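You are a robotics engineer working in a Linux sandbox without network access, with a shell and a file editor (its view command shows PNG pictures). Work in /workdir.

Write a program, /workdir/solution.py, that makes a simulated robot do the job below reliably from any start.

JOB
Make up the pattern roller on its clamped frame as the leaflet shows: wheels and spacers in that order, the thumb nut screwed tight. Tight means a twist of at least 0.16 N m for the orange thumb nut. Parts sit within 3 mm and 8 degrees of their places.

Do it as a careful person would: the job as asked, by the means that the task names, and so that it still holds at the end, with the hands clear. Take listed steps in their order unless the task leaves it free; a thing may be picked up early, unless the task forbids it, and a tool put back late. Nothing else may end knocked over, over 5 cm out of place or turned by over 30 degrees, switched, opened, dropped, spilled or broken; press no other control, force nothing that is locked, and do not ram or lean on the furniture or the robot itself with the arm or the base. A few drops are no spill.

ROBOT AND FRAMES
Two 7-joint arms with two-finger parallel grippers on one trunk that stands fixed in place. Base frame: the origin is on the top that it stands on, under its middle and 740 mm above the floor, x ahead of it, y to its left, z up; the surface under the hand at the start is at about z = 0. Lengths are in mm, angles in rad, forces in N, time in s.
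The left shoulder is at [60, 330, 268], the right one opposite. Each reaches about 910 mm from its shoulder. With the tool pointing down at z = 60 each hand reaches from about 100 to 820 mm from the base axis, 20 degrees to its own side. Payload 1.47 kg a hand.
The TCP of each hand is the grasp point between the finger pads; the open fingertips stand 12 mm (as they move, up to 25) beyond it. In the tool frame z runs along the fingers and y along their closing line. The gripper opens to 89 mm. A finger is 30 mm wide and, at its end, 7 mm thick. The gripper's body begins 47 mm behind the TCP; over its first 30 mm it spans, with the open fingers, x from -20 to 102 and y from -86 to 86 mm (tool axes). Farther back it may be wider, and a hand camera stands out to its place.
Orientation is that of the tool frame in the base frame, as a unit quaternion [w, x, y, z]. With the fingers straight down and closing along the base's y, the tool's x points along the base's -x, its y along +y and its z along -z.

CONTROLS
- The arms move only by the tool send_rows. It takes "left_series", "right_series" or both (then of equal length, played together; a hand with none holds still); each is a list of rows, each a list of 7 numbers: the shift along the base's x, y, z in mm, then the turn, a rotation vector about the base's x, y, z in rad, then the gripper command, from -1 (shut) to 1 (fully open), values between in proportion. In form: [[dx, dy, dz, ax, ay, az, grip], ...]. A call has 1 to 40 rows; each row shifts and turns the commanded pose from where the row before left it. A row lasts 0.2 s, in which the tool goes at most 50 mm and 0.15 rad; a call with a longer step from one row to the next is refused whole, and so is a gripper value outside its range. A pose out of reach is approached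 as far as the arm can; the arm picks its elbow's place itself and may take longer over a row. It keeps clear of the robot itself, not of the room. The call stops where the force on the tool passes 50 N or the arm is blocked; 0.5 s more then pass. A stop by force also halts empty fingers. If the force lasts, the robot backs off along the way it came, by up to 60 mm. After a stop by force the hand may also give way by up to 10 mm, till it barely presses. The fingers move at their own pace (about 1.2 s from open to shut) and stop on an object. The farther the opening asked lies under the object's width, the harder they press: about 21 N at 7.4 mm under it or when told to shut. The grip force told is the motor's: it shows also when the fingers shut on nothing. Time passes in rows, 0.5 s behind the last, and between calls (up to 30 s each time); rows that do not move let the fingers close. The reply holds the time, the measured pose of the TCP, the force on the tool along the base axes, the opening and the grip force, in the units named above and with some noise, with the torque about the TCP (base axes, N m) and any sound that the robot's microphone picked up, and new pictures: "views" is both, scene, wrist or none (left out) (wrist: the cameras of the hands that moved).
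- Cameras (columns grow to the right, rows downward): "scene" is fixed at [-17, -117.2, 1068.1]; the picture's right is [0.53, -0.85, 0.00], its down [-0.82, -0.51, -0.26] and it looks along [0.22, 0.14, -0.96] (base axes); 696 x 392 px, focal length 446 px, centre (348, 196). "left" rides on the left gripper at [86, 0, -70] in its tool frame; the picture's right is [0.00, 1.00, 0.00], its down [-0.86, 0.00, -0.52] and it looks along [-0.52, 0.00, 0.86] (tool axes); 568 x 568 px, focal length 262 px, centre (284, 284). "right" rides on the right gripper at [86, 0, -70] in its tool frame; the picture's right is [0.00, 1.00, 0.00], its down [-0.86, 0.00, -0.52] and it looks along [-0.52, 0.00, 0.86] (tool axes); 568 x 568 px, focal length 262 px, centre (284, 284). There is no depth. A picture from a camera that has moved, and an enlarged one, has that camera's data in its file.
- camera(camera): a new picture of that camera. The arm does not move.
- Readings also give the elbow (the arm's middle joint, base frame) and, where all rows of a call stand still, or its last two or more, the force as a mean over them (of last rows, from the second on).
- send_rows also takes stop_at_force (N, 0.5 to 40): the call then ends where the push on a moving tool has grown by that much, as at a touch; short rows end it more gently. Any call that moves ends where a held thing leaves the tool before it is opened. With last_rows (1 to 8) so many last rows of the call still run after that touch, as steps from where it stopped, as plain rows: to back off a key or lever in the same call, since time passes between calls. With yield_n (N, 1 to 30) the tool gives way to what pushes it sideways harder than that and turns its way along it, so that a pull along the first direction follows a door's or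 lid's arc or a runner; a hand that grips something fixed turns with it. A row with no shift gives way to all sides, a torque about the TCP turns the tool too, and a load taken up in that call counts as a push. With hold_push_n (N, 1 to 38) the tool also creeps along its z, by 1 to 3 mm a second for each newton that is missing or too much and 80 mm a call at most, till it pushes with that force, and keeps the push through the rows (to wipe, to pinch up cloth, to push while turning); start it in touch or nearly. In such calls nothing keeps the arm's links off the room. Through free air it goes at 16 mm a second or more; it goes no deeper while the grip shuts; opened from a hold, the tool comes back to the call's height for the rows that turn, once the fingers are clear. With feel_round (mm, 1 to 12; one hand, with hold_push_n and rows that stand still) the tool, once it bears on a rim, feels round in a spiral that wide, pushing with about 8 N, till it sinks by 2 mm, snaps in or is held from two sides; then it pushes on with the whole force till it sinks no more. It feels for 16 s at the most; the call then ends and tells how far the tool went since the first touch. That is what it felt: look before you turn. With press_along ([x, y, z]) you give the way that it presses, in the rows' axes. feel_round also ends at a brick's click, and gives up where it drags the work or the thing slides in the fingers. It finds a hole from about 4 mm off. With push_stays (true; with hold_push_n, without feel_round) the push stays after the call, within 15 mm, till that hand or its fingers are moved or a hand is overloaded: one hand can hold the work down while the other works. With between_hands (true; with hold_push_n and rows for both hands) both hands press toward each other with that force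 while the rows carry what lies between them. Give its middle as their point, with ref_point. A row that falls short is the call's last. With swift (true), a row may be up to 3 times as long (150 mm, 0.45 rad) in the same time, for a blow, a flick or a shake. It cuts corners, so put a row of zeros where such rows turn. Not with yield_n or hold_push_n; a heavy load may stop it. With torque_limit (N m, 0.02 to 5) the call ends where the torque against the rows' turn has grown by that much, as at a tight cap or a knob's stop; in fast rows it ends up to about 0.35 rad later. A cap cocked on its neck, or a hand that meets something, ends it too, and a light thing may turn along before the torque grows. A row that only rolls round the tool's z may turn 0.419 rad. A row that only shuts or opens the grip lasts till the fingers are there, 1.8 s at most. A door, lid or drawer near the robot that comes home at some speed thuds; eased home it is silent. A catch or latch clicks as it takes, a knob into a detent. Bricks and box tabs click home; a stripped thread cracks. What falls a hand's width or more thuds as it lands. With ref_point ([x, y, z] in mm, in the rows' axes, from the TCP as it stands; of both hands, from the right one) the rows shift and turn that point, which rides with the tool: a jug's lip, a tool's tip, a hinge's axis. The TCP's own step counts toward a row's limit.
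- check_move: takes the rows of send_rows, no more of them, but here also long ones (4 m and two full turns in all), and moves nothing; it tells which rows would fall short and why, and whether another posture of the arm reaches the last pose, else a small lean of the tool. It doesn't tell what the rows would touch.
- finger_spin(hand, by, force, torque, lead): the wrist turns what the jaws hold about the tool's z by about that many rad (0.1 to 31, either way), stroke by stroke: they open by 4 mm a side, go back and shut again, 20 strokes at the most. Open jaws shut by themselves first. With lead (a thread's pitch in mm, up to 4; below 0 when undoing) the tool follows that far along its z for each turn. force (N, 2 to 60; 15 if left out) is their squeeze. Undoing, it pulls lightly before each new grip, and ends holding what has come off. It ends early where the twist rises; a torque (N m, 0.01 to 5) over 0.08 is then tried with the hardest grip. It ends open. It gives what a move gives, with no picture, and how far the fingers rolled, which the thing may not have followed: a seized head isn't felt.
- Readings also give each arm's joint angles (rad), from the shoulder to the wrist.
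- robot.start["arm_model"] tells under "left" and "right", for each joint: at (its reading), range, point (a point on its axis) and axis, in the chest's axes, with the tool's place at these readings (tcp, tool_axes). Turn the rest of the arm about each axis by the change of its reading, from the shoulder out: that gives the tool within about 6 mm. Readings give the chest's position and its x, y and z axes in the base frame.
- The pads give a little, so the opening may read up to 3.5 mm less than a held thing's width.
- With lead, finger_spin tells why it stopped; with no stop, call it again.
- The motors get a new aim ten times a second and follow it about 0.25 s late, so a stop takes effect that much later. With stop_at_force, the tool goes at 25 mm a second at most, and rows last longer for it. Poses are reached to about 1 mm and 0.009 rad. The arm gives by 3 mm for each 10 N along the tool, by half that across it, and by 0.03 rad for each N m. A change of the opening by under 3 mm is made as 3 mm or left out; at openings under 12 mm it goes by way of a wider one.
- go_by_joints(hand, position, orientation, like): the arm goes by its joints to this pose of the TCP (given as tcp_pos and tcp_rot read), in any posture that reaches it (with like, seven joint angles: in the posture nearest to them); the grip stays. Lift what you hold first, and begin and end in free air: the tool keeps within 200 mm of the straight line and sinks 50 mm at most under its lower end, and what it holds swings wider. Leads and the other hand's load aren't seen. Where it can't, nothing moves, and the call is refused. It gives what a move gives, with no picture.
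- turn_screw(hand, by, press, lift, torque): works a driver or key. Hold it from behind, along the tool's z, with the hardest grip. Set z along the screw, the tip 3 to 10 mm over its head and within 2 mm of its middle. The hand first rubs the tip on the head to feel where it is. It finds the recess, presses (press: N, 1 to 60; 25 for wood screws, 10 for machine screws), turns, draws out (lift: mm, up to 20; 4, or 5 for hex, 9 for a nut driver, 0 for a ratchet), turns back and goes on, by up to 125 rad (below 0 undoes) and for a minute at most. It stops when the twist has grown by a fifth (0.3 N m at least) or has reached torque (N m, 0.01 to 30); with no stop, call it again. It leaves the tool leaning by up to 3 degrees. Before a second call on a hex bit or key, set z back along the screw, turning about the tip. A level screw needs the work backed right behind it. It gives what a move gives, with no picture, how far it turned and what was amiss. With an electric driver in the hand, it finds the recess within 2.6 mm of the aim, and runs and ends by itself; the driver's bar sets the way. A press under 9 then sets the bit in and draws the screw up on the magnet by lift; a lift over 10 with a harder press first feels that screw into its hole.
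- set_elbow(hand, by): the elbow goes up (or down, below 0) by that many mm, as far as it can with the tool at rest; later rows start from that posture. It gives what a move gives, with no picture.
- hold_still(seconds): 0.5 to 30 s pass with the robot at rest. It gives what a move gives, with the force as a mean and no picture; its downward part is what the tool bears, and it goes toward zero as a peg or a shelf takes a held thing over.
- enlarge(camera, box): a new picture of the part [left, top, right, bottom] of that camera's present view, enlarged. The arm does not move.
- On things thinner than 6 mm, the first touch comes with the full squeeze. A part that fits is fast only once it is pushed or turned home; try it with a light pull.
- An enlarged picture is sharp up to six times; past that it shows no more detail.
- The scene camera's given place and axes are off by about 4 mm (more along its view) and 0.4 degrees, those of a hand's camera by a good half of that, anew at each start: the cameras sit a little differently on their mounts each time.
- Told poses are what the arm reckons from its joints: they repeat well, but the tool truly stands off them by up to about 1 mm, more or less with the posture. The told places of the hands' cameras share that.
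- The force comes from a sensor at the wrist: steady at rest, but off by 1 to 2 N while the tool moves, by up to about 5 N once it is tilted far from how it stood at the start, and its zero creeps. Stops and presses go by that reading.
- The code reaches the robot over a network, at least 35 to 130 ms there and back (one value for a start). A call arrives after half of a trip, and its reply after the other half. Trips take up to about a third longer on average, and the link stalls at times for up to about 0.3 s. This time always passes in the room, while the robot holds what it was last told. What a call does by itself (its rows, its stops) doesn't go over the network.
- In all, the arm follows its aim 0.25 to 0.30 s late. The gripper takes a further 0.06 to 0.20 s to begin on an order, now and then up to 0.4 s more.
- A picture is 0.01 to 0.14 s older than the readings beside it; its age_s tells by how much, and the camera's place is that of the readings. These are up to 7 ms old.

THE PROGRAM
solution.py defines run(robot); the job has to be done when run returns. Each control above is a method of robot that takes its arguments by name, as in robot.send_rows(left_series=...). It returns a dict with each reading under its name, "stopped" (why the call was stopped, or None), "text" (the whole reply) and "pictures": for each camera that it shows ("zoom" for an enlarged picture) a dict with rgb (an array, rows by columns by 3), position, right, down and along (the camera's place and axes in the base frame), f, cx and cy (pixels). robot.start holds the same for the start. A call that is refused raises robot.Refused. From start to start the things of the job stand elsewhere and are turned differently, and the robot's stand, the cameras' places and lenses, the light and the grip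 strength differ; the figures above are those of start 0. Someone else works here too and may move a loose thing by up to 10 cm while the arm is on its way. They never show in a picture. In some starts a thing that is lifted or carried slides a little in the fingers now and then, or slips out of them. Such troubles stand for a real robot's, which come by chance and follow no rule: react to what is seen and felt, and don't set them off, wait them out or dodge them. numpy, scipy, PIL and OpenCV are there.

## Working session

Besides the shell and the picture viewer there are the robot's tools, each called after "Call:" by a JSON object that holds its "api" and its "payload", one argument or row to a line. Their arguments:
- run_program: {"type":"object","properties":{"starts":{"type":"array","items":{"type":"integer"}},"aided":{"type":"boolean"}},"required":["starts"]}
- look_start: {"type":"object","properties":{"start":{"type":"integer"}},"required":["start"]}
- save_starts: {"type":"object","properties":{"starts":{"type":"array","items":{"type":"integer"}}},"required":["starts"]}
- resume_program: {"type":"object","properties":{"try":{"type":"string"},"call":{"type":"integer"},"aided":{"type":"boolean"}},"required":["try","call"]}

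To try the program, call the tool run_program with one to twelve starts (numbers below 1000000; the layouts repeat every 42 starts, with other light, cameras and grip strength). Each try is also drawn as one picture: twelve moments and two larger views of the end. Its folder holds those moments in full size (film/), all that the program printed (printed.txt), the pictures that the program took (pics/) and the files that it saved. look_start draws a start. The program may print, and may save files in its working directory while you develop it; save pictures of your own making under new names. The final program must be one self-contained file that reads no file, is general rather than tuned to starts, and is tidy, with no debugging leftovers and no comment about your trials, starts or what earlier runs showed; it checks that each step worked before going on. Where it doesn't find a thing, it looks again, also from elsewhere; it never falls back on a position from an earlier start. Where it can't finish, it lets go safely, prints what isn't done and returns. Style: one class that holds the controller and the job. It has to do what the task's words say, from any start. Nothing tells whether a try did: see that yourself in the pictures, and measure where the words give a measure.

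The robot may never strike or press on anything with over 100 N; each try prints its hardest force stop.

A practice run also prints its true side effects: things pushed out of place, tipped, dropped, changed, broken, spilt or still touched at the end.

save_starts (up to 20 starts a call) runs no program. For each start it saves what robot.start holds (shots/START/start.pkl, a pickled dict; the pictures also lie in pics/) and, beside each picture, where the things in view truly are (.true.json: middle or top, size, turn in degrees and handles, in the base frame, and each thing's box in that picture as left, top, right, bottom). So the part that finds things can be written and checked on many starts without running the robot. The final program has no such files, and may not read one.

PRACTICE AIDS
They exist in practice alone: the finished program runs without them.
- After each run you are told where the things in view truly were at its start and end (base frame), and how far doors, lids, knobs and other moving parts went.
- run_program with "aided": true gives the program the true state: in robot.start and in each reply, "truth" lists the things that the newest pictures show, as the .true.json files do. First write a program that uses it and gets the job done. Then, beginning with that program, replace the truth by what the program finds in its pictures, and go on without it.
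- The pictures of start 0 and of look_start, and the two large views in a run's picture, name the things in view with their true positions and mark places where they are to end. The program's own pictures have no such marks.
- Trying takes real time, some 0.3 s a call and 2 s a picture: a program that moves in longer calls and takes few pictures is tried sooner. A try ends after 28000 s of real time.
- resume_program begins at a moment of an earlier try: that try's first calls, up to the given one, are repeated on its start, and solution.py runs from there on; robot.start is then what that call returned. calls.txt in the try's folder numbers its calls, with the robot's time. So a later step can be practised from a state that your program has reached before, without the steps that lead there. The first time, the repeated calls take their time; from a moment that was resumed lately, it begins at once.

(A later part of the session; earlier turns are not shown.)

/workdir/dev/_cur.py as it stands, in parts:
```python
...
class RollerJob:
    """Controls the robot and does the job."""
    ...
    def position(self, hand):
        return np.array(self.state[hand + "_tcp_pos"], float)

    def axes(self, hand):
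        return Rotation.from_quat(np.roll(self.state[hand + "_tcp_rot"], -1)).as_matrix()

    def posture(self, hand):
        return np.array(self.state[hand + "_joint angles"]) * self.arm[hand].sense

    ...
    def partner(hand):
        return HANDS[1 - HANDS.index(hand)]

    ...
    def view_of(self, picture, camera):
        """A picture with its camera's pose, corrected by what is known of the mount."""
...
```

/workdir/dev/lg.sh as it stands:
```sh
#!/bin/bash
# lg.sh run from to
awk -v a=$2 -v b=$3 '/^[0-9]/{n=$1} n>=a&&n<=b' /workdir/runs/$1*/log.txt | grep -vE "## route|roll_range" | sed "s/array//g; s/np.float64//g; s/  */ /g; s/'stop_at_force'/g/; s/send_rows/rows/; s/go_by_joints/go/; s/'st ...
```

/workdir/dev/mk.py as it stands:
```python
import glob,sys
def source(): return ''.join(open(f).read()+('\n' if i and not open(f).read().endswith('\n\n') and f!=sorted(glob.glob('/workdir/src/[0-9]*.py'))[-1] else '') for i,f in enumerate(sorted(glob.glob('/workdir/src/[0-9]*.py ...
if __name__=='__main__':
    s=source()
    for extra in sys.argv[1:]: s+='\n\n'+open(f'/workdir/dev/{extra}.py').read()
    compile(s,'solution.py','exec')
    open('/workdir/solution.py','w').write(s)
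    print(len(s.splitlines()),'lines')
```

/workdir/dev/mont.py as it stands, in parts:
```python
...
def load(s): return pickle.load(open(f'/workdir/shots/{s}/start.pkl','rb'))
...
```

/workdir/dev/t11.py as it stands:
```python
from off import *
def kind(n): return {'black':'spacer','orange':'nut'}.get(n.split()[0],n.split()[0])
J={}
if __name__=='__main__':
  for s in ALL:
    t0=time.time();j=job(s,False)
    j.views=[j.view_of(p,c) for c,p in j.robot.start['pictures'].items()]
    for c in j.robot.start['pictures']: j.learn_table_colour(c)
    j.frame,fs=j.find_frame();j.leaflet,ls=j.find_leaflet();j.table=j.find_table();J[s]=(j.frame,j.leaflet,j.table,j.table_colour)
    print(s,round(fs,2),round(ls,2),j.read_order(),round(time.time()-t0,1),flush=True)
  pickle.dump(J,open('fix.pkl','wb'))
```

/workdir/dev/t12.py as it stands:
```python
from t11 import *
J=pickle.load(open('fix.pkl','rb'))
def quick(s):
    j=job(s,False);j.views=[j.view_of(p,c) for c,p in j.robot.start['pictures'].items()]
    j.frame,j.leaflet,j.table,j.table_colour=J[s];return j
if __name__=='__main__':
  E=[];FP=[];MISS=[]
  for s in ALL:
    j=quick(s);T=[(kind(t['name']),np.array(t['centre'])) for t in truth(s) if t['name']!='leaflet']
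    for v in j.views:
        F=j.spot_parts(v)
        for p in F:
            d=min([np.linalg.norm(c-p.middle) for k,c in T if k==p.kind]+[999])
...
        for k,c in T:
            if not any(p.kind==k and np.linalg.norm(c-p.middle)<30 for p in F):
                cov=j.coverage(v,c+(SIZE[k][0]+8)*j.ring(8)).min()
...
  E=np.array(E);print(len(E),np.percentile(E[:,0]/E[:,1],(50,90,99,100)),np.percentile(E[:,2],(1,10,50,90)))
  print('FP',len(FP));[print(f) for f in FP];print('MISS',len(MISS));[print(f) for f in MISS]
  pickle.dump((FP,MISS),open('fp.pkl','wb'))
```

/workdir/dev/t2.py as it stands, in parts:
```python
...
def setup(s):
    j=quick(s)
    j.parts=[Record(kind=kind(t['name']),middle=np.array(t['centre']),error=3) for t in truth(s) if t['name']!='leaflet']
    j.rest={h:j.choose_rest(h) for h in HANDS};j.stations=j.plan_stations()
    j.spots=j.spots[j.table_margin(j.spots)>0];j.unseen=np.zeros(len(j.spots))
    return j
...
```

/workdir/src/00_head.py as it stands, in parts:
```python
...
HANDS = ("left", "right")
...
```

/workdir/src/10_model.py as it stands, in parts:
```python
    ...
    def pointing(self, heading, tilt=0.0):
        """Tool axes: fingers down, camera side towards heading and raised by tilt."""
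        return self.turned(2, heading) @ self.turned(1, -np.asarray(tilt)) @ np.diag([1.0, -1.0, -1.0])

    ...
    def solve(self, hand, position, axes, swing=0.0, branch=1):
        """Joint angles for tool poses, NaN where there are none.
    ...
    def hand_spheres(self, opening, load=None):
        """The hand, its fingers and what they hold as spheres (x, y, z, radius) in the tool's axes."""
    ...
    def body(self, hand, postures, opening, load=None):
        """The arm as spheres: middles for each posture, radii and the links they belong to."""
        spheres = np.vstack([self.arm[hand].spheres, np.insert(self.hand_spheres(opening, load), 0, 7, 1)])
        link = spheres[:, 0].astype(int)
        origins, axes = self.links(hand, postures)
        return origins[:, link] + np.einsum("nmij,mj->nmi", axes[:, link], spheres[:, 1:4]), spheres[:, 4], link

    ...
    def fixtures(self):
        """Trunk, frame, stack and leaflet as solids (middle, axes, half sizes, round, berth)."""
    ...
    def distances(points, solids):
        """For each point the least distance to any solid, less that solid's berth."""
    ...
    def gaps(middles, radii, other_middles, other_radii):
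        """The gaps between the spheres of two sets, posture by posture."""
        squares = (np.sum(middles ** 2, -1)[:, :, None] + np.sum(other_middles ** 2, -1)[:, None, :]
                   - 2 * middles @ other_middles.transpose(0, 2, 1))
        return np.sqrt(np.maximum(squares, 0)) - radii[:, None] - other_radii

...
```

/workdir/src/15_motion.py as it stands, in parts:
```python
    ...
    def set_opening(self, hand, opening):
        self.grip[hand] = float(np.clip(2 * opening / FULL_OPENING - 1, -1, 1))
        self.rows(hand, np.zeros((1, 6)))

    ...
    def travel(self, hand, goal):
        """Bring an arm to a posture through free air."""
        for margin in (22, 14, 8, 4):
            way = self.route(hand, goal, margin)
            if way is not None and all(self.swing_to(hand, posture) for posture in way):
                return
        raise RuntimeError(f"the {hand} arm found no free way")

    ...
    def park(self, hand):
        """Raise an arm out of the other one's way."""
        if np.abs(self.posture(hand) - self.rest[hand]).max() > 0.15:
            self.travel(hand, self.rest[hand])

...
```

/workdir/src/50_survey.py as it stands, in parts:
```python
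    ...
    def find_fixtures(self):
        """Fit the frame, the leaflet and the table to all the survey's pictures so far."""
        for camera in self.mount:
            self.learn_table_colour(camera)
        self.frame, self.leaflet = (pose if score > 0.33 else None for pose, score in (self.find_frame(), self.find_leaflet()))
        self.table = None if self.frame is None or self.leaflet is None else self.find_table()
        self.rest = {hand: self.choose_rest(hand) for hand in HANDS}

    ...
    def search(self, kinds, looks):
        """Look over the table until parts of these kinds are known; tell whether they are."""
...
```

```bash
cd /workdir; cat > dev/probe4.py <<'EOF'
def run(robot):
    j=RollerJob(robot)
    j.views=[j.view_of(p,c) for c,p in robot.start['pictures'].items()];j.find_fixtures()
    for h in HANDS: j.park(h)
    h='right'
    q=j.solve(h,np.array([380.,0,330]),j.pointing(0.))
    j.travel(h,q)
    j.set_opening(h,60)
    out=[]
    first=True
    for name,target,start in (('other',(60,330),(300,290)),('trunk',(0,0),(260,0)),('own',(60,-330),(330,-330)),('own2',(60,-330),(160,-70))):
        for z in (20,90,200):
            for head in np.arange(8)*np.pi/4:
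                a=j.pointing(head);p0=np.array([*start,z],float);d=np.array([*target,z],float)-p0;d*=5/np.linalg.norm(d)
                turn=Rotation.from_matrix(a@j.axes(h).T).as_rotvec()
                rows=[[0,0,0,*turn,j.grip[h]],[*(p0-j.position(h)),0,0,0,j.grip[h]]]+[[*d,0,0,0,j.grip[h]]]*38
                rows=[list(map(float,r)) for r in rows]
                r=robot.check_move(right_series=rows)
                if first: print(r);first=False
                out.append((name,z,head,p0,d,r['text']))
    pickle.dump((out,j.posture('left'),j.posture('right')),open('checks.pkl','wb'))
EOF
python3 dev/mk.py trace probe4
```

```text
1477 lines
```

Call:
{"api": "run_program", "payload": {
  "starts": [1],
  "aided": true
}}

```text
start 1: the program ran to its end; ended at 20 s after 103 calls; force stops 0; side effects: none; picture: runs/019_start1/film.png
truly, at the start (base frame, mm): green leaf wheel middle [335.0, 91.0, 10.0], turned 156.0 degrees; black spacer middle [475.0, 442.0, 6.0], turned 15.0 degrees; red star wheel middle [289.0, 349.0, 10.0], turned 61.0 degrees; black spacer middle [656.0, 312.0, 6.0], turned -84.0 degrees; blue stripe wheel middle [476.0, 341.0, 10.0], turned -102.0 degrees; black spacer middle [190.0, 259.0, 6.0], turned 5.0 degrees; yellow dot wheel middle [535.0, 518.0, 10.0], turned -166.0 degrees; orange thumb nut middle [124.0, 55.0, 8.0], turned 31.0 degrees; leaflet middle [531.0, -25.0, 133.0], turned -155.0 degrees
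truly, at the end (base frame, mm): green leaf wheel middle [335.0, 91.0, 10.0], turned 156.0 degrees; black spacer middle [475.0, 442.0, 6.0], turned 15.0 degrees; red star wheel middle [289.0, 349.0, 10.0], turned 61.0 degrees; black spacer middle [656.0, 312.0, 6.0], turned -84.0 degrees; blue stripe wheel middle [476.0, 341.0, 10.0], turned -102.0 degrees; black spacer middle [190.0, 259.0, 6.0], turned 5.0 degrees; yellow dot wheel middle [535.0, 518.0, 10.0], turned -166.0 degrees; orange thumb nut middle [124.0, 55.0, 8.0], turned 31.0 degrees; leaflet middle [531.0, -25.0, 133.0], turned -155.0 degrees
{'stopped': None, 'text': "right hand would fall short: row 25, 26, 27, 28, 29, 30, 31, 32, 33, 34, 35, 36, 37, 38, 39, 40 (row 25: the arm would meet the robot's body; short by 5.0 mm and 0.0 rad; no clear posture reaches the last pose from here)", 'right hand would fall short': "row 25, 26, 27, 28, 29, 30, 31, 32, 33, 34, 35, 36, 37, 38, 39, 40 (row 25: the arm would meet the robot's body; short by 5.0 mm and 0.0 rad; no clear posture reaches the last pose from here)", 'truth': [{'name': 'green leaf wheel', 'centre': [335.0, 91.0, 10.0], 'size': [52.0, 52.0, 20.0], 'yaw': 156.0, 'tilt': 0, 'foot_top_z': [0.0, 20.0]}, {'name': 'black spacer', 'centre': [475.0, 442.0, 6.0], 'size': [24.0, 24.0, 12.0], 'yaw': 15.0, 'tilt': 0, 'foot_top_z': [0.0, 12.0]}, {'name': 'red star wheel', 'centre': [289.0, 349.0, 10.0], 'size': [52.0, 52.0, 20.0], 'yaw': 61.0, 'tilt': 0, 'foot_top_z': [0.0, 20.0]}, {'name': 'black spacer', 'centre': [656.0, 312.0, 6.0], 'size': [24.0, 24.0, 12.0], 'yaw': -84.0, 'tilt': 0, 'foot_top_z': [0.0, 12.0]}, {'name': 'blue stripe wheel', 'centre': [476.0, 341.0, 10.0], 'size': [52.0, 52.0, 20.0], 'yaw': -102.0, 'tilt': 0, 'foot_top_z': [0.0, 20.0]},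 {'name': 'black spacer', 'centre': [190.0, 259.0, 6.0], 'size': [24.0, 24.0, 12.0], 'yaw': 5.0, 'tilt': 0, 'foot_top_z': [0.0, 12.0]}, {'name': 'yellow dot wheel', 'centre': [535.0, 518.0, 10.0], 'size': [52.0, 52.0, 20.0], 'yaw': -166.0, 'tilt': 0, 'foot_top_z': [0.0, 20.0]}, {'name': 'orange thumb nut', 'centre': [124.0, 55.0, 8.0], 'size': [31.0, 31.0, 16.0], 'yaw': 31.0, 'tilt': 0, 'foot_top_z': [0.0, 16.0]}, {'name': 'leaflet', 'centre': [531.0, -25.0, 133.0], 'size': [420.0, 193.0, 265.0], 'yaw': -155.0, 'tilt': 0, 'foot_top_z': [0.0, 265.0]}], 'pictures': {}}
```

```bash
cd /workdir; cat > dev/t17.py <<'EOF'
import pickle,re,sys,numpy as np
sys.path.insert(0,'/workdir/dev')
import mk
ns={};exec(mk.source(),ns);globals().update(ns)
out,ql,qr=pickle.load(open('/workdir/runs/019_start1/checks.pkl','rb'))
class R: pass
r=R();r.start=pickle.load(open('/workdir/shots/1/start.pkl','rb'))
j=RollerJob(r)
sp=j.hand_spheres(60)
ol,rl,ll=j.body('left',ql,89)
for name,z,head,p0,d,text in out:
    m=re.search(r'\(row (\d+): ([^;]*);',text)
    if not m: print(name,z,round(head,2),'free');continue
    n=int(m.group(1));p=p0+d*(n-2.5);a=j.pointing(head)
    mid=p+sp[:,:3]@a.T
    g=j.gaps(mid[None],sp[:,3],ol,rl)[0];i,k=np.unravel_index(g.argmin(),g.shape)
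    t=j.distances(mid,j.fixtures())-sp[:,3]
    own=np.hypot(mid[:,0]-60,mid[:,1]+330)-sp[:,3]
    print(name,z,round(head,2),n,m.group(2)[-16:],p.round(),'other gap %.0f'%g.min(),sp[i].round(),'link',ll[k],'trunk %.0f'%t.min(),'own axis %.0f'%own.min())
EOF
python3 dev/t17.py
```

```text
other 20 0.0 25 the robot's body [189. 308.  20.] other gap 19 [-42.   0. -99.  25.] link 0 trunk 232 own axis 575
other 20 0.79 23 the robot's body [199. 307.  20.] other gap 40 [  0. -67. -53.  10.] link 0 trunk 241 own axis 592
other 20 1.57 20 et the other arm [214. 304.  20.] other gap 36 [  0. -67. -53.  10.] link 0 trunk 247 own axis 587
other 20 2.36 19 et the other arm [219. 304.  20.] other gap 35 [ 91.   0. -81.  21.] link 0 trunk 237 own axis 586
other 20 3.14 2 at the shoulder) [302. 290.  20.] other gap 90 [ 91.   0. -81.  21.] link 0 trunk 274 own axis 593
other 20 3.93 2 the robot's body [302. 290.  20.] other gap 140 [ 91.   0. -81.  21.] link 0 trunk 235 own axis 562
other 20 4.71 20 et the other arm [214. 304.  20.] other gap 36 [  0.  67. -53.  10.] link 0 trunk 211 own axis 544
other 20 5.5 26 et the other arm [184. 309.  20.] other gap 25 [-42.   0. -99.  25.] link 0 trunk 231 own axis 584
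other 90 0.0 26 et the other arm [184. 309.  90.] other gap 14 [-42.   0. -99.  25.] link 1 trunk 232 own axis 575
other 90 0.79 26 et the other arm [184. 309.  90.] other gap 21 [   0.    0. -165.   39.] link 2 trunk 250 own axis 592
other 90 1.57 21 et the other arm [209. 305.  90.] other gap 30 [  0. -67. -53.  10.] link 0 trunk 257 own axis 587
other 90 2.36 21 et the other arm [209. 305.  90.] other gap 27 [ 91.   0. -81.  21.] link 0 trunk 237 own axis 586
other 90 3.14 2 at the shoulder) [302. 290.  90.] other gap 89 [ 91.   0. -81.  21.] link 2 trunk 280 own axis 593
other 90 3.93 4 the robot's body [293. 291.  90.] other gap 102 [ 91.   0. -81.  21.] link 2 trunk 238 own axis 561
other 90 4.71 22 et the other arm [204. 306.  90.] other gap 25 [  0.  67. -53.  10.] link 0 trunk 215 own axis 543
other 90 5.5 26 et the other arm [184. 309.  90.] other gap 10 [   0.   42. -164.   11.] link 2 trunk 233 own axis 584
other 200 0.0 24 et the other arm [194. 308. 200.] other gap 13 [-42.   0. -99.  25.] link 2 trunk 273 own axis 576
other 200 0.79 25 et the other arm [189. 308. 200.] other gap 5 [-42.   0. -99.  25.] link 2 trunk 286 own axis 592
other 200 1.57 19 et the other arm [219. 304. 200.] other gap 20 [  0. -67. -53.  10.] link 2 trunk 291 own axis 587
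other 200 2.36 22 et the other arm [204. 306. 200.] other gap 9 [  0. -67. -53.  10.] link 2 trunk 273 own axis 586
other 200 3.14 2 at the shoulder) [302. 290. 200.] other gap 56 [ 91.   0. -81.  21.] link 2 trunk 319 own axis 593
other 200 3.93 2 at the shoulder) [302. 290. 200.] other gap 82 [ 91.   0. -81.  21.] link 2 trunk 288 own axis 562
other 200 4.71 19 et the other arm [219. 304. 200.] other gap 20 [  0.  67. -53.  10.] link 2 trunk 270 own axis 544
other 200 5.5 22 et the other arm [204. 306. 200.] other gap 9 [  0.  67. -53.  10.] link 2 trunk 273 own axis 586
trunk 20 0.0 40 the robot's body [72.  0. 20.] other gap 176 [   0.  -42. -164.   11.] link 2 trunk -30 own axis 253
trunk 20 0.79 37 the robot's body [88.  0. 20.] other gap 187 [   0.    0. -165.   39.] link 2 trunk -33 own axis 275
trunk 20 1.57 33 the robot's body [108.   0.  20.] other gap 170 [ 91.   0. -81.  21.] link 2 trunk -20 own axis 267
trunk 20 2.36 37 the robot's body [88.  0. 20.] other gap 187 [   0.    0. -165.   39.] link 2 trunk -33 own axis 273
trunk 20 3.14 2 the robot's body [262.   0.  20.] other gap 230 [   0.   42. -164.   11.] link 2 trunk 76 own axis 322
trunk 20 3.93 37 the robot's body [88.  0. 20.] other gap 187 [   0.    0. -165.   39.] link 2 trunk -33 own axis 247
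trunk 20 4.71 33 the robot's body [108.   0.  20.] other gap 187 [   0.    0. -165.   39.] link 2 trunk -20 own axis 223
trunk 20 5.5 37 the robot's body [88.  0. 20.] other gap 187 [   0.    0. -165.   39.] link 2 trunk -33 own axis 260
trunk 90 0.0 free
trunk 90 0.79 free
trunk 90 1.57 38 the robot's body [82.  0. 90.] other gap 127 [ 91.   0. -81.  21.] link 2 trunk -20 own axis 264
trunk 90 2.36 free
trunk 90 3.14 2 the robot's body [262.   0.  90.] other gap 218 [   0.   42. -164.   11.] link 2 trunk 95 own axis 322
trunk 90 3.93 free
trunk 90 4.71 38 the robot's body [82.  0. 90.] other gap 160 [-42.   0. -99.  25.] link 2 trunk -20 own axis 219
trunk 90 5.5 free
trunk 200 0.0 free
trunk 200 0.79 free
trunk 200 1.57 free
trunk 200 2.36 free
trunk 200 3.14 2 the robot's body [262.   0. 200.] other gap 199 [  0.  67. -53.  10.] link 2 trunk 172 own axis 322
trunk 200 3.93 free
trunk 200 4.71 free
trunk 200 5.5 free
own 20 0.0 21 the robot's body [ 238. -330.   20.] other gap 514 [   0.  -42. -164.   11.] link 2 trunk 276 own axis 110
own 20 0.79 21 the robot's body [ 238. -330.   20.] other gap 519 [   0.  -42. -164.   11.] link 2 trunk 269 own axis 126
own 20 1.57 21 the robot's body [ 238. -330.   20.] other gap 477 [ 91.   0. -81.  21.] link 2 trunk 246 own axis 100
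own 20 2.36 21 the robot's body [ 238. -330.   20.] other gap 489 [ 91.   0. -81.  21.] link 2 trunk 236 own axis 109
own 20 3.14 2 the robot's body [ 332. -330.   20.] other gap 545 [   0.   42. -164.   11.] link 2 trunk 324 own axis 160
own 20 3.93 15 the robot's body [ 268. -330.   20.] other gap 526 [   0.   42. -164.   11.] link 2 trunk 283 own axis 136
own 20 4.71 20 the robot's body [ 242. -330.   20.] other gap 514 [-42.   0. -99.  25.] link 2 trunk 284 own axis 105
own 20 5.5 21 the robot's body [ 238. -330.   20.] other gap 518 [-42.   0. -99.  25.] link 2 trunk 278 own axis 126
own 90 0.0 28 at the shoulder) [ 202. -330.   90.] other gap 491 [  0. -67. -53.  10.] link 2 trunk 259 own axis 76
own 90 0.79 28 at the shoulder) [ 202. -330.   90.] other gap 493 [ 91.   0. -81.  21.] link 2 trunk 258 own axis 92
own 90 1.57 27 the robot's body [ 208. -330.   90.] other gap 452 [ 91.   0. -81.  21.] link 2 trunk 236 own axis 70
own 90 2.36 28 at the shoulder) [ 202. -330.   90.] other gap 468 [ 91.   0. -81.  21.] link 2 trunk 232 own axis 80
own 90 3.14 2 the robot's body [ 332. -330.   90.] other gap 530 [  0.  67. -53.  10.] link 2 trunk 329 own axis 160
own 90 3.93 20 the robot's body [ 242. -330.   90.] other gap 508 [  0.  67. -53.  10.] link 2 trunk 273 own axis 114
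own 90 4.71 27 the robot's body [ 208. -330.   90.] other gap 493 [-42.   0. -99.  25.] link 2 trunk 277 own axis 70
own 90 5.5 28 at the shoulder) [ 202. -330.   90.] other gap 499 [-42.   0. -99.  25.] link 2 trunk 275 own axis 92
own 200 0.0 31 the robot's body [ 188. -330.  200.] other gap 473 [  0. -67. -53.  10.] link 2 trunk 287 own axis 60
own 200 0.79 33 the robot's body [ 178. -330.  200.] other gap 478 [ 91.   0. -81.  21.] link 2 trunk 287 own axis 68
own 200 1.57 28 the robot's body [ 202. -330.  200.] other gap 442 [ 91.   0. -81.  21.] link 2 trunk 280 own axis 65
own 200 2.36 32 the robot's body [ 182. -330.  200.] other gap 457 [ 91.   0. -81.  21.] link 2 trunk 264 own axis 66
own 200 3.14 2 the robot's body [ 332. -330.  200.] other gap 517 [  0.  67. -53.  10.] link 2 trunk 364 own axis 160
own 200 3.93 30 the robot's body [ 192. -330.  200.] other gap 487 [  0.  67. -53.  10.] link 2 trunk 290 own axis 73
own 200 4.71 28 the robot's body [ 202. -330.  200.] other gap 486 [-42.   0. -99.  25.] link 2 trunk 310 own axis 65
own 200 5.5 33 the robot's body [ 178. -330.  200.] other gap 489 [-42.   0. -99.  25.] link 2 trunk 300 own axis 68
own2 20 0.0 21 the robot's body [ 127. -156.   20.] other gap 326 [   0.  -42. -164.   11.] link 2 trunk 71 own axis 116
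own2 20 0.79 22 the robot's body [ 125. -161.   20.] other gap 337 [ 91.   0. -81.  21.] link 2 trunk 75 own axis 119
own2 20 1.57 23 the robot's body [ 123. -166.   20.] other gap 307 [ 91.   0. -81.  21.] link 2 trunk 47 own axis 113
own2 20 2.36 23 the robot's body [ 123. -166.   20.] other gap 331 [ 91.   0. -81.  21.] link 2 trunk 50 own axis 108
own2 20 3.14 2 the robot's body [161. -68.  20.] other gap 247 [   0.   42. -164.   11.] link 2 trunk 17 own axis 209
own2 20 3.93 4 the robot's body [157. -77.  20.] other gap 262 [   0.   42. -164.   11.] link 2 trunk 28 own axis 171
own2 20 4.71 17 the robot's body [ 134. -138.   20.] other gap 315 [-42.   0. -99.  25.] link 2 trunk 66 own axis 104
own2 20 5.5 20 the robot's body [ 129. -152.   20.] other gap 335 [   0.    0. -165.   39.] link 2 trunk 72 own axis 122
own2 90 0.0 29 at the shoulder) [ 112. -194.   90.] other gap 349 [  0. -67. -53.  10.] link 2 trunk 100 own axis 77
own2 90 0.79 29 at the shoulder) [ 112. -194.   90.] other gap 341 [ 91.   0. -81.  21.] link 2 trunk 111 own axis 84
own2 90 1.57 30 at the shoulder) [ 111. -198.   90.] other gap 312 [ 91.   0. -81.  21.] link 2 trunk 86 own axis 78
own2 90 2.36 29 at the shoulder) [ 112. -194.   90.] other gap 335 [ 91.   0. -81.  21.] link 2 trunk 96 own axis 79
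own2 90 3.14 2 the robot's body [161. -68.  90.] other gap 235 [   0.   42. -164.   11.] link 2 trunk 51 own axis 209
own2 90 3.93 12 the robot's body [ 143. -114.   90.] other gap 287 [   0.   42. -164.   11.] link 2 trunk 45 own axis 131
own2 90 4.71 21 the robot's body [ 127. -156.   90.] other gap 311 [-42.   0. -99.  25.] link 2 trunk 104 own axis 85
own2 90 5.5 29 at the shoulder) [ 112. -194.   90.] other gap 359 [-42.   0. -99.  25.] link 2 trunk 132 own axis 79
own2 200 0.0 32 the robot's body [ 107. -208.  200.] other gap 343 [  0. -67. -53.  10.] link 2 trunk 160 own axis 62
own2 200 0.79 35 the robot's body [ 102. -222.  200.] other gap 355 [ 91.   0. -81.  21.] link 2 trunk 162 own axis 55
own2 200 1.57 34 the robot's body [ 103. -217.  200.] other gap 317 [ 91.   0. -81.  21.] link 2 trunk 146 own axis 58
own2 200 2.36 32 the robot's body [ 107. -208.  200.] other gap 336 [ 91.   0. -81.  21.] link 2 trunk 122 own axis 65
own2 200 3.14 2 the robot's body [161. -68. 200.] other gap 212 [  0.  67. -53.  10.] link 2 trunk 86 own axis 209
own2 200 3.93 17 the robot's body [ 134. -138.  200.] other gap 293 [  0.  67. -53.  10.] link 2 trunk 112 own axis 107
own2 200 4.71 26 the robot's body [ 118. -180.  200.] other gap 324 [-42.   0. -99.  25.] link 2 trunk 154 own axis 62
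own2 200 5.5 32 the robot's body [ 107. -208.  200.] other gap 363 [-42.   0. -99.  25.] link 2 trunk 167 own axis 65
```

```bash
cd /workdir; cat >> dev/t17.py <<'EOF'
print()
for name,z,head,p0,d,text in out:
    m=re.search(r'\(row (\d+): ([^;]*);',text)
    if not m or not name.startswith('own'): continue
    n=int(m.group(1));p=p0+d*(n-2.5);a=j.pointing(head)
    if n<3: continue
    q=j.solve('right',p,a)
    if not np.isfinite(q[0]): print(name,z,round(head,2),'no ik',m.group(2));continue
    mid,rad,link=j.body('right',q,60)
    near,far=link<6,link>3
    apart=(link[far][None,:]-link[near][:,None]>2)|((link[far]==7)&(link[near]==5)[:,None])
    own=np.where(apart,j.gaps(mid[:,near],rad[near],mid[:,far],rad[far])[0],np.inf)
    per={(a_,b_):own[link[near]==a_][:,link[far]==b_].min() for a_ in range(6) for b_ in range(4,8)}
    print(name,z,round(head,2),m.group(2)[-16:],p.round(),q.round(2),' '.join(f'{k}:{v:.0f}' for k,v in sorted(per.items(),key=lambda kv:kv[1])[:5]))
print(j.arm['right'].limits.T)
EOF
python3 dev/t17.py | sed -n '98,200p'
```

```text
own 20 0.0 no ik the arm would meet the robot's body
own 20 0.79 no ik the arm would meet the robot's body
own 20 1.57 no ik the arm would meet the robot's body
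own 20 2.36 no ik the arm would meet the robot's body
own 20 3.93 no ik the arm would meet the robot's body
own 20 4.71 no ik the arm would meet the robot's body
own 20 5.5 no ik the arm would meet the robot's body
own 90 0.0 no ik joint 2, 4 at its end (1 is at the shoulder)
own 90 0.79 no ik joint 2, 4 at its end (1 is at the shoulder)
own 90 1.57 no ik the arm would meet the robot's body
own 90 2.36 no ik joint 2, 4 at its end (1 is at the shoulder)
own 90 3.93 no ik the arm would meet the robot's body
own 90 4.71 no ik the arm would meet the robot's body
own 90 5.5 no ik joint 2, 4 at its end (1 is at the shoulder)
own 200 0.0 the robot's body [ 188. -330.  200.] [ 0.   -1.47 -0.    2.98 -0.    1.63  0.  ] (1, 7):18 (5, 7):48 (2, 7):51 (0, 7):72 (2, 5):78
own 200 0.79 the robot's body [ 178. -330.  200.] [ 0.   -1.53 -0.    2.99 -0.    1.68 -0.78] (1, 7):19 (2, 7):24 (0, 7):39 (5, 7):48 (2, 5):77
own 200 1.57 the robot's body [ 202. -330.  200.] [ 0.   -1.38 -0.    2.97 -0.    1.55 -1.57] (1, 7):19 (5, 7):48 (2, 7):56 (0, 7):56 (2, 5):80
own 200 2.36 the robot's body [ 182. -330.  200.] [ 0.   -1.5  -0.    2.99 -0.    1.65 -2.35] (2, 7):-4 (1, 7):5 (0, 7):43 (5, 7):48 (2, 5):77
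own 200 3.93 the robot's body [ 192. -330.  200.] [ 0.   -1.44 -0.    2.98 -0.    1.6   2.36] (1, 7):25 (2, 7):37 (5, 7):48 (0, 7):53 (2, 5):79
own 200 4.71 the robot's body [ 202. -330.  200.] [ 0.   -1.38 -0.    2.97 -0.    1.55  1.57] (1, 7):19 (5, 7):48 (2, 7):56 (0, 7):56 (2, 5):80
own 200 5.5 the robot's body [ 178. -330.  200.] [ 0.   -1.53 -0.    2.99 -0.    1.68  0.79] (1, 7):22 (2, 7):36 (0, 7):39 (5, 7):48 (2, 5):77
own2 20 0.0 no ik the arm would meet the robot's body
own2 20 0.79 no ik the arm would meet the robot's body
own2 20 1.57 no ik the arm would meet the robot's body
own2 20 2.36 no ik the arm would meet the robot's body
own2 20 3.93 the robot's body [157. -77.  20.] [ 1.2  -0.14 -0.    2.95 -0.    0.33 -2.72] (5, 7):48 (2, 5):83 (1, 5):100 (1, 6):106 (2, 6):116
own2 20 4.71 no ik the arm would meet the robot's body
own2 20 5.5 no ik the arm would meet the robot's body
own2 90 0.0 no ik joint 2, 4 at its end (1 is at the shoulder)
own2 90 0.79 no ik joint 2, 4 at its end (1 is at the shoulder)
own2 90 1.57 no ik joint 2, 4 at its end (1 is at the shoulder)
own2 90 2.36 no ik joint 2, 4 at its end (1 is at the shoulder)
own2 90 3.93 the robot's body [ 143. -114.   90.] [ 1.2  -0.65 -0.    3.04 -0.    0.76 -2.72] (5, 7):48 (2, 5):70 (1, 5):79 (1, 6):80 (0, 7):86
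own2 90 4.71 no ik the arm would meet the robot's body
own2 90 5.5 no ik joint 2, 4 at its end (1 is at the shoulder)
own2 200 0.0 the robot's body [ 107. -208.  200.] [ 1.2  -1.44 -0.    2.98 -0.    1.61  1.2 ] (1, 7):16 (0, 7):45 (5, 7):48 (2, 7):57 (2, 5):79
own2 200 0.79 the robot's body [ 102. -222.  200.] [ 1.2  -1.54 -0.    2.99 -0.    1.68  0.42] (1, 7):13 (2, 7):35 (0, 7):47 (5, 7):48 (2, 5):77
own2 200 1.57 the robot's body [ 103. -217.  200.] [ 1.2  -1.5  -0.    2.99 -0.    1.66 -0.37] (1, 7):16 (2, 7):45 (5, 7):48 (0, 7):54 (2, 5):77
own2 200 2.36 the robot's body [ 107. -208.  200.] [ 1.2  -1.44 -0.    2.98 -0.    1.61 -1.15] (1, 7):16 (2, 7):34 (0, 7):45 (5, 7):48 (2, 5):79
own2 200 3.93 the robot's body [ 134. -138.  200.] [ 1.2  -1.01 -0.    2.86 -0.    1.29 -2.72] (5, 7):48 (1, 7):58 (2, 7):65 (2, 5):96 (0, 7):104
own2 200 4.71 the robot's body [ 118. -180.  200.] [ 1.2  -1.26 -0.    2.94 -0.    1.46  2.77] (1, 7):15 (5, 7):48 (2, 7):71 (0, 7):73 (2, 5):84
own2 200 5.5 the robot's body [ 107. -208.  200.] [ 1.2  -1.44 -0.    2.98 -0.    1.61  1.99] (1, 7):16 (2, 7):34 (0, 7):45 (5, 7):48 (2, 5):79
[[-3.05433 -2.02458 -3.05433 -0.05236 -3.05433 -1.65806 -3.05433]
 [ 3.05433  2.05949  3.05433  3.15905  3.05433  3.10669  3.05433]]
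```

```bash
cd /workdir; cat runs/018_start33/printed.txt | tail -8; dev/lg.sh 017 325 375 230
```

```text
roll -1 0.4 [214.  231.  208.4] [ 1.23  0.39  0.09  1.59 -0.04  1.16 -0.93] [0.2, -0.1, -0.4]
roll 1 0.14 [214.5 231.3 208.8] [ 1.28  0.39  0.03  1.58 -0.01  1.17 -0.41] [0.0, 0.0, -0.6]
roll -1 0.14 [214.1 231.2 208.7] [ 1.25  0.39  0.07  1.58 -0.03  1.17 -0.94] [0.1, 0.0, -0.1]
down [213.9 231.9 183.6] [ 1.26  0.41  0.06  1.62 -0.03  1.1  -0.78] [-0.2, -0.1, 0.0]
spin 1.5 1.501 2 None [216.7 231.3 183.3] [ 1.26  0.41  0.04  1.62 -0.02  1.1   0.71] [0.2, -0.2, 0.0]
spin 1.5 1.501 2 None [216.4 228.8 183.2] [ 1.33  0.41 -0.04  1.64  0.02  1.1   2.19] [-0.3, -0.3, -0.1]
spin 6 6.004 3 None [215.5 230.  182.2] [ 1.21  0.41  0.11  1.63 -0.05  1.1   1.96] [-0.1, 0.5, 0.0]
spin 31 16.581 6 None [215.2 230.3 179.7] [ 1.24  0.41  0.07  1.64 -0.02  1.08  2.83] [-0.7, 0.2, -0.5]
325 505.6 go l {} 0.04 -> [276. 258.4 485.7] F [0.2, 0.2, 0.1] Tz 0.0 w 72.2 0.0 
326 506.9 go l {} 0.01 -> [303.3 342.1 575.5] F [0.2, 0.0, 0.0] Tz 0.0 w 72.2 0.1 
327 508.1 go l {} 0.04 -> [307. 434.8 630.4] F [0.3, 0.2, 0.3] Tz 0.01 w 72.2 0.1 
328 509.4 rows r {} [0. 0. 0. 0.] -> [ 307.4 -434.7 629.8] F [-0.4, 0.5, 0.2] Tz 0.01 w 56.6 0.1 
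329 511.5 go r {} 0.0 -> [ 400.5 -352.6 529.1] F [-0.1, 0.1, 0.1] Tz 0.01 w 56.6 0.1 
330 512.9 go r {} 0.01 -> [ 412.3 -232.3 390.6] F [-0.2, 0.2, -0.2] Tz 0.02 w 56.6 0.0 
331 514.5 go r {} 0.0 -> [ 335.1 -140.3 238. ] F [0.1, -0.3, 0.0] Tz 0.02 w 56.6 0.1 
332 516.6 go r {} 0.02 -> [ 206.6 -131.1 94.2] F [0.0, 0.2, -0.1] Tz 0.02 w 56.6 0.0 
333 camera {'camera': 'right'} {'taken': ''}
## note_parts [] ('right', 'nut(209,-130)~6', 576) 0.0s
334 enlarge {'camera': 'right', 'box': [239, 220, 334, 315]} {'5.98 times; it has an f, cx and cy of its own': ''}
## find_part ['nut'] (([ 209.29, -129.54, 0. ]), ([0., 0., 1.]), 0.66, 'guess', ([ 209.44, -129.54, 0. ]), [([209.0, -132.0, 8.0], 0)]) 0.3s
335 519.3 rows r {g: 5.0} [ 2.69 1.56 -38.99 0. ] -> [ 208.5 -129.3 55.1] F [0.1, 0.3, 0.2] Tz 0.02 w 56.6 0.1 
336 520.7 rows r {g: 5.0} [ 0.79 -0.24 -16.14 0. ] -> [ 209.3 -129.5 39.2] F [0.4, 0.1, 0.1] Tz 0.01 w 56.6 0.1 
337 521.7 rows r {g: 5.0} [-0.01 -0.04 -9.99 0. ] -> [ 209. -129.5 29.7] F [0.0, 0.3, 0.3] Tz 0.02 w 56.6 0.1 
338 523.1 rows r {} [0. 0. 0. 0.] -> [ 209. -129.5 29.7] F [-0.1, 0.1, 0.5] Tz 0.02 w 30.0 27.7 
339 526.3 rows r {g: 15.0} [ 0.29 -0.04 64.51 0. ] -> [ 209.1 -129.5 94. ] F [-0.2, 0.1, 0.1] Tz 0.02 w 30.0 28.0 
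## pick [] True 0.5s
340 528.7 go r {} 0.05 -> [245.6 55.6 189.7] F [0.0, 0.0, -0.1] Tz 0.01 w 30.0 28.3 
341 530.3 go r {} 0.05 -> [213.6 231.2 226.7] F [-0.2, 0.0, -0.1] Tz 0.01 w 30.0 28.2 
342 enlarge {'camera': 'right', 'box': [215, 269, 352, 405]} {'4.15 times; it has an f, cx and cy of its own': ''}
## find_part ['nut'] (([213.06, 231.01, 198.56]), ([-0.01, 0.01, 1. ]), 0.7, 'guess', ([213.58, 231.29, 197. ]), [([214.0, 230.0, 205.0], 0)]) 0.3s
## inspect_load ['right'] (True, namespace(kind='nut', foot=([ 0.15, 0. , 28.92]), tilt=(0.007812656919921867))) 0.3s
343 531.8 rows r {g: 8.0} [ 0.51 -0.32 -13.78 -0. ] -> [214.7 230.6 213.5] F [-0.3, 0.2, 0.0] Tz 0.02 w 30.0 27.8 
344 533.0 rows r {g: 8.0} [ -0.59 0.28 -11.58 0. ] -> [214.7 230.5 201.4] F [0.0, 0.4, -0.3] Tz 0.01 w 30.0 28.0 
345 534.0 rows r {g: 8.0} [-0.59 0.38 -6.48 0. ] -> [213.7 231. 194.7] F [-0.3, -0.1, 0.0] Tz 0.02 w 30.0 27.7 
346 535.4 rows r {g: 4.0} [ 0.41 -0.12 -13.78 0. ] -> [214.4 231.3 186.1] F [-0.1, 0.1, 0.6] Tz 0.02 w 30.0 27.8 { row 3 (right hand): the force on the tool changed by as much as was asked; the commanded pose now lies on the row's
347 541.2 rows r {'hold_push_n': 7, 'feel_round': 5, 'press_along': [0, 0, -1]} [0. 0. 0. 0.] -> [214.4 231.2 186. ] F [-0.1, 1.2, 0.1] Tz 0.01 w 30.0 28.1 { row 5 (right hand): it sank and bears again, or is held from two sides; 
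## slip_on ['right'] True 0.4s
348 544.3 rows r {'torque_limit': 0.12, 'ref_point': [-0.11898214452438083, 0.6235993938005322, -28.912754402292904]} [ 0. 0. -0.31 -1.57] -> [215.8 230.8 185.9] F [3.2, -1.2, 0.7] Tz 0.04 w 30.0 27.6 
349 545.5 rows r {} [0. 0. 0. 0.] -> [214. 231.3 185.6] F [0.0, 0.3, 0.2] Tz 0.01 w 46.4 0.0 
350 547.8 rows r {g: 15.0} [ 0. 0. 41.4 0. ] -> [213.6 231.5 227.3] F [-0.5, 0.0, -0.1] Tz 0.01 w 46.4 0.1 
351 549.7 go r {} 0.02 -> [320.8 116. 176.9] F [0.4, -0.6, 1.3] Tz 0.02 w 46.4 0.0 
352 552.8 go r {} 0.06 -> [214.2 231.6 227.2] F [-0.4, 0.0, 0.1] Tz 0.01 w 46.4 0.1 
353 553.8 go r {} 0.07 -> [214.3 231.2 276.5] F [-0.2, -0.2, -0.2] Tz 0.02 w 46.4 0.1 
354 554.8 go r {} 0.08 -> [214.6 231.5 226.5] F [0.1, -0.3, 0.0] Tz 0.03 w 46.4 0.0 
355 enlarge {'camera': 'right', 'box': [234, 239, 331, 337]} {'5.80 times; it has an f, cx and cy of its own': ''}
## find_part ['nut'] (([213.45, 231.72, 157.21]), ([0., 0., 1.]), 0.66, 'guess', ([213.92, 231.2 , 155. ]), [([215.0, 230.0, 164.0], 0)]) 0.3s
## height_on_axle ['right', 'nut'] 157.211863684378 0.4s
== checkpoint 355 tighten ('right',)
356 556.1 go r {} 0.09 -> [213.9 231.3 276.8] F [0.0, 0.3, -0.3] Tz 0.01 w 46.4 0.1 
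357 557.1 go r {} 0.04 -> [214.6 230.9 226.7] F [-0.4, 0.2, -0.1] Tz 0.01 w 46.4 0.1 
358 557.9 go r {} 0.04 -> [214.3 230.8 226.8] F [0.0, 0.3, -0.1] Tz 0.01 w 46.4 0.1 
359 enlarge {'camera': 'right', 'box': [236, 238, 332, 334]} {'5.92 times; it has an f, cx and cy of its own': ''}
## find_part ['nut'] (([213.59, 231.79, 157.34]), ([0., 0., 1.]), 0.67, 'guess', ([213.92, 231.2 , 152.2 ]), [([215.0, 230.0, 164.0], 0)]) 0.3s
## height_on_axle ['right', 'nut'] 157.34193212577844 0.4s
360 559.0 rows r {} [0. 0. 0. 0.] -> [214.3 230.8 226.7] F [-0.1, 0.3, 0.0] Tz 0.02 w 46.4 0.1 
361 560.0 go r {} 0.05 -> [214. 231. 277.2] F [-0.2, 0.1, 0.1] Tz 0.01 w 46.4 0.1 
362 560.9 go r {} 0.06 -> [213.9 231.3 227.6] F [-0.1, 0.2, -0.2] Tz 0.01 w 46.4 0.0 
363 563.3 rows r {g: 5.0} [ 0.02 -0.1 -43.26 0. ] -> [214.7 230.9 183. ] F [-0.2, 0.0, -0.1] Tz 0.02 w 46.4 0.0 
364 564.1 rows r {} [0. 0. 0. 0.] -> [214.7 231. 183.3] F [-0.1, 0.0, -0.2] Tz 0.02 w 46.4 0.2 
365 564.9 rows r {g: 10.0} [-0.78 0.2 0. 0. ] -> [213.4 231.2 183.4] F [-0.3, 0.0, -0.1] Tz 0.02 w 46.4 0.1 
366 566.3 rows r {} [0. 0. 0. 0.] -> [214.2 231.9 183.6] F [1.2, 2.1, -0.3] Tz 0.02 w 30.0 28.0 
367 570.3 rows r {'torque_limit': 0.12} [ 0. 0. -0.47 -2.36] -> [216.7 229.7 183.1] F [4.3, -2.1, 0.2] Tz 0.05 w 30.0 28.1 
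368 571.9 rows r {} [0. 0. 0. 0.] -> [216.7 229.7 183.1] F [0.0, 0.2, 0.2] Tz 0.02 w 46.4 0.0 
369 577.3 rows r {g: 10.0} [-2.78 1.5 0. 2.36] -> [210.9 233.8 183.5] F [0.0, 0.5, -0.3] Tz 0.01 w 46.4 0.2 
370 578.7 rows r {} [0. 0. 0. 0.] -> [212.3 234.2 183.8] F [1.3, 2.1, 0.0] Tz 0.02 w 30.4 27.9 
371 583.5 rows r {'torque_limit': 0.12} [ 0. 0. -0.47 -2.36] -> [219.6 229.1 183.4] F [8.4, -7.6, 2.0] Tz 0.06 w 30.0 27.4 
372 585.1 rows r {} [0. 0. 0. 0.] -> [219.7 229. 183.4] F [0.0, 0.3, -0.1] Tz 0.01 w 46.4 0.1 
373 588.9 rows r {g: 10.0} [-5.78 2.2 0. 2.36] -> [208.1 234.8 183.5] F [1.7, -1.1, -0.2] Tz 0.01 w 46.8 0.7 {'right hand out of reach, approached as far as the arm can': 'row 16 (row 16: the arm would meet the other arm; short by
374 590.3 rows r {} [0. 0. 0. 0.] -> [215.8 232.2 184.9] F [7.9, -6.3, 3.2] Tz 0.04 w 30.8 28.0 
375 594.3 rows r {'torque_limit': 0.12} [ 0. 0. -0.47 -2.36] -> [215.4 228.9 184.4] F [6.6, -16.0, 5.8] Tz 0.04 w 30.8 28.0 
```

```bash
cd /workdir; grep -h -i "finger_spin" runs/0*/log.txt runs/0*/printed.txt | cut -c1-330 | head -30; cat dev/t2.py
```

```text
203 353.3 finger_spin r {'by': 3.14, 'lead': 1.25, 'torque': 0.2}   -> [315.4 222.6 184.3] F [0.0, 0.2, -0.2] Tz 0.01 w 45.6 0.0 {'fingers rolled': 3.142, 'strokes': 2}
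205 371.9 finger_spin r {'by': 3.14, 'lead': 1.25, 'torque': 0.2}   -> [315.9 222.5 183.7] F [0.2, 0.4, -0.2] Tz 0.01 w 45.6 0.1 {'fingers rolled': 3.142, 'strokes': 3}
207 401.4 finger_spin r {'by': 6.28, 'lead': 1.25, 'torque': 0.2}   -> [314.7 222.5 182.8] F [-0.3, 0.2, -0.4] Tz 0.01 w 45.6 0.1 {'fingers rolled': 6.283, 'strokes': 4}
209 454.8 finger_spin r {'by': 12.56, 'lead': 1.25, 'torque': 0.2}   -> [315.  222.5 179.9] F [0.1, 0.4, -0.5] Tz 0.0 w 45.6 0.2 {'fingers rolled': 12.566, 'strokes': 6}
201 515.7 finger_spin r {'by': 31, 'lead': 1.25, 'torque': 0.22}   -> [314.6 222.6 177. ] F [-0.2, 0.5, -0.4] Tz 0.01 w 45.6 0.1 {'stopped': 'the twist at the wrist rose to the torque asked for', 'fingers rolled': 12.252, 'strokes': 7}
367 589.9 finger_spin r {'by': 1.5, 'lead': 1.25, 'torque': 0.22}   -> [216.7 231.3 183.3] F [0.2, -0.2, 0.0] Tz 0.01 w 45.2 0.1 {'fingers rolled': 1.501, 'strokes': 2}
368 597.5 finger_spin r {'by': 1.5, 'lead': 1.25, 'torque': 0.22}   -> [216.4 228.8 183.2] F [-0.3, -0.3, -0.1] Tz 0.01 w 45.2 0.1 {'fingers rolled': 1.501, 'strokes': 2}
369 626.0 finger_spin r {'by': 6, 'lead': 1.25, 'torque': 0.22}   -> [215.5 230.  182.2] F [-0.1, 0.5, 0.0] Tz 0.01 w 45.2 0.0 {'fingers rolled': 6.004, 'strokes': 3}
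370 689.7 finger_spin r {'by': 31, 'lead': 1.25, 'torque': 0.22}   -> [215.2 230.3 179.7] F [-0.7, 0.2, -0.5] Tz 0.0 w 45.2 0.1 {'fingers rolled': 16.581, 'strokes': 6}
from t12 import *
def setup(s):
    j=quick(s)
    j.parts=[Record(kind=kind(t['name']),middle=np.array(t['centre']),error=3) for t in truth(s) if t['name']!='leaflet']
    j.rest={h:j.choose_rest(h) for h in HANDS};j.stations=j.plan_stations()
    j.spots=j.spots[j.table_margin(j.spots)>0];j.unseen=np.zeros(len(j.spots))
    return j
def show(j,part):
    p=j.plan_grasp(part)
    if p is None: return 'NONE',99
    c=j.clearance(p.hand,p.postures,p.opening,j.fixtures()+j.loose_solids(part),at_work=True,other=j.rest[j.partner(p.hand)]).min()
    return f"{p.hand[0]}{p.cost:.1f}c{c:.0f}"+('' if p.direct else f"(t{np.arcsin(p.axes[2,0]):.1f},l{np.arcsin(p.axes[2,1]):.2f})"),p.total
if __name__=='__main__':
  for s in [int(a) for a in sys.argv[1:]] or range(42):
    t0=time.time();j=setup(s);o=f"{s} "
    j.stack='green spacer red spacer blue spacer yellow'.split()
    for h,st in j.stations.items():
        q=j.solve(h,np.array([*j.frame[:2],177]),st.axes) if 0 else st.postures[1]
        Q=np.tile(q,(25,1));Q[:,6]=np.linspace(-3,3,25)
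        c=j.clearance(h,Q,46,j.fixtures(),other=j.rest[j.partner(h)]);o+=f"{h[0]}{st.cost:.1f}"+(f" q7={q[6]:.1f} "+''.join('#' if x<0 else '+' if x<10 else '.' for x in c) if c.min()<10 else '')+' '
    o+='|'
    for part in j.parts:
        j.stack=[];a,ta=show(j,part)
        j.stack='green spacer red spacer blue spacer yellow'.split()[:{'green':0,'red':2,'blue':4,'yellow':6,'nut':7,'spacer':5}[part.kind]]
        b,tb=show(j,part) if np.linalg.norm(part.middle[:2]-j.frame[:2])<250 else (a,ta)
        if ta>2 or tb>2: o+=f" {part.kind}:{a}"+(f"=>{b}" if tb>ta+.5 else '')
    print(o,round(time.time()-t0),flush=True)
```

```bash
cd /workdir; cat dev/t12.py | head -60; cat > dev/t18.py <<'EOF'
from t2 import *
for s in [int(a) for a in sys.argv[1:]] or range(42):
    j=setup(s);o=f"{s} {j.frame.round(2)} "
    j.stack='green spacer red spacer blue spacer yellow'.split()
    for h,st in j.stations.items():
        q=st.postures[1]
        Q=np.tile(q,(25,1));Q[:,6]=np.linspace(-3,3,25)
        mid,rad,link=j.body(h,Q,46);m=link==7
        fx=j.fixtures()
        def f(c): return ''.join('#' if x<0 else '+' if x<10 else '-' if x<20 else '.' for x in c)
        o+=f"\n   {h[0]}{st.cost:.1f} q={q.round(1)}"
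        for name,c in (('trunk',(j.distances(mid[:,m],fx[:6])-rad[m]).min(1)),('leaf',(j.distances(mid[:,m],fx[-2:])-rad[m]).min(1)),
                       ('other',j.gaps(mid[:,m],rad[m],*j.body(j.partner(h),j.rest[j.partner(h)],89)[:2]).min((1,2))-10),
                       ('own',j.gaps(mid[:,m],rad[m],mid[:,link<3],rad[link<3]).min((1,2))-10)):
            if c.min()<20: o+=f" {name} {f(c)}"
    if '#' in o or '+' in o: print(o,flush=True)
EOF
cd dev; time python3 t18.py
```

```text
from t11 import *
J=pickle.load(open('fix.pkl','rb'))
def quick(s):
    j=job(s,False);j.views=[j.view_of(p,c) for c,p in j.robot.start['pictures'].items()]
    j.frame,j.leaflet,j.table,j.table_colour=J[s];return j
if __name__=='__main__':
  E=[];FP=[];MISS=[]
  for s in ALL:
    j=quick(s);T=[(kind(t['name']),np.array(t['centre'])) for t in truth(s) if t['name']!='leaflet']
    for v in j.views:
        F=j.spot_parts(v)
        for p in F:
            d=min([np.linalg.norm(c-p.middle) for k,c in T if k==p.kind]+[999])
            if d>30: FP.append((s,v.camera,p.kind,p.middle,round(p.error,2),round(d)))
            else: E.append((d,p.error,p.error,p.kind=='spacer',v.camera=='scene'))
        for k,c in T:
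            if not any(p.kind==k and np.linalg.norm(c-p.middle)<30 for p in F):
                cov=j.coverage(v,c+(SIZE[k][0]+8)*j.ring(8)).min()
                if cov>0.5: MISS.append((s,v.camera,k,c,round(cov,2)))
  E=np.array(E);print(len(E),np.percentile(E[:,0]/E[:,1],(50,90,99,100)),np.percentile(E[:,2],(1,10,50,90)))
  print('FP',len(FP));[print(f) for f in FP];print('MISS',len(MISS));[print(f) for f in MISS]
  pickle.dump((FP,MISS),open('fp.pkl','wb'))
2 [ 215.19 -169.18    4.71] 
   l0.0 q=[-1.3  0.2  0.   1.9 -0.   1.   0.6] other ...............+###+.....
   r0.5 q=[ 0.8 -0.9 -0.   2.9 -0.   1.2  2.4]
10 [ 214.43 -166.38    4.73] 
   l0.0 q=[-1.3  0.2 -0.   1.9  0.   1.   0.6] other ...............+###+.....
   r0.5 q=[ 0.8 -0.9 -0.   2.9 -0.   1.2  2.4]
12 [ 203.79 -175.14    5.5 ] 
   l0.0 q=[-1.3  0.2 -0.   1.9  0.   1.   2.1] other ....--........-#####.....
   r0.6 q=[ 0.8 -1.   0.   2.9  0.   1.2 -2.3]
13 [214.9  229.22   4.72] 
   l0.8 q=[ 0.1 -1.3 -0.6  2.9 -0.6  1.5 -2.3] own ###-...................+#
   r0.0 q=[ 1.3  0.4  0.   1.6 -0.   1.1 -0.8] other --.######.--+-..-+++-..-+
20 [212.24 129.14   4.73] 
   l0.3 q=[-0.9 -0.8  0.   2.8  0.   1.1  1.4]
   r0.0 q=[ 1.3  0.1  0.   2.1 -0.   1.  -2.7] other .......-+-...............
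28 [165.87 176.29   4.72] 
   l0.0 q=[-0.2 -1.3 -0.6  2.9 -0.6  1.5 -2.2] own ##+-...................+#
   r1.6 q=[ 1.4  0.2 -0.   1.9  0.   1.  -0.2] other +###++######++##+++#####+
33 [215.52 158.04   4.62] 
   l0.5 q=[-0.8 -0.9 -0.   2.9 -0.   1.1 -2.4]
   r0.0 q=[ 1.3  0.2 -0.   2.   0.   1.  -2.7] other .....-+##-...............
37 [114.84 214.52   4.81] 
   l0.0 q=[-2.3 -0.9  0.6  2.8 -2.7 -1.2  2.6] own -+#+--#####+-+##+--++++-.
40 [214.26 233.06   4.69] 
   l0.8 q=[ 0.2 -1.3 -0.6  2.9 -0.6  1.5 -2.3] own ###-...................+#
   r0.0 q=[ 1.3  0.4  0.   1.6 -0.   1.1 -0.8] other ---#####+.-++-.--+++--.-+
real	0m4.985s
user	0m4.337s
sys	0m0.493s
```

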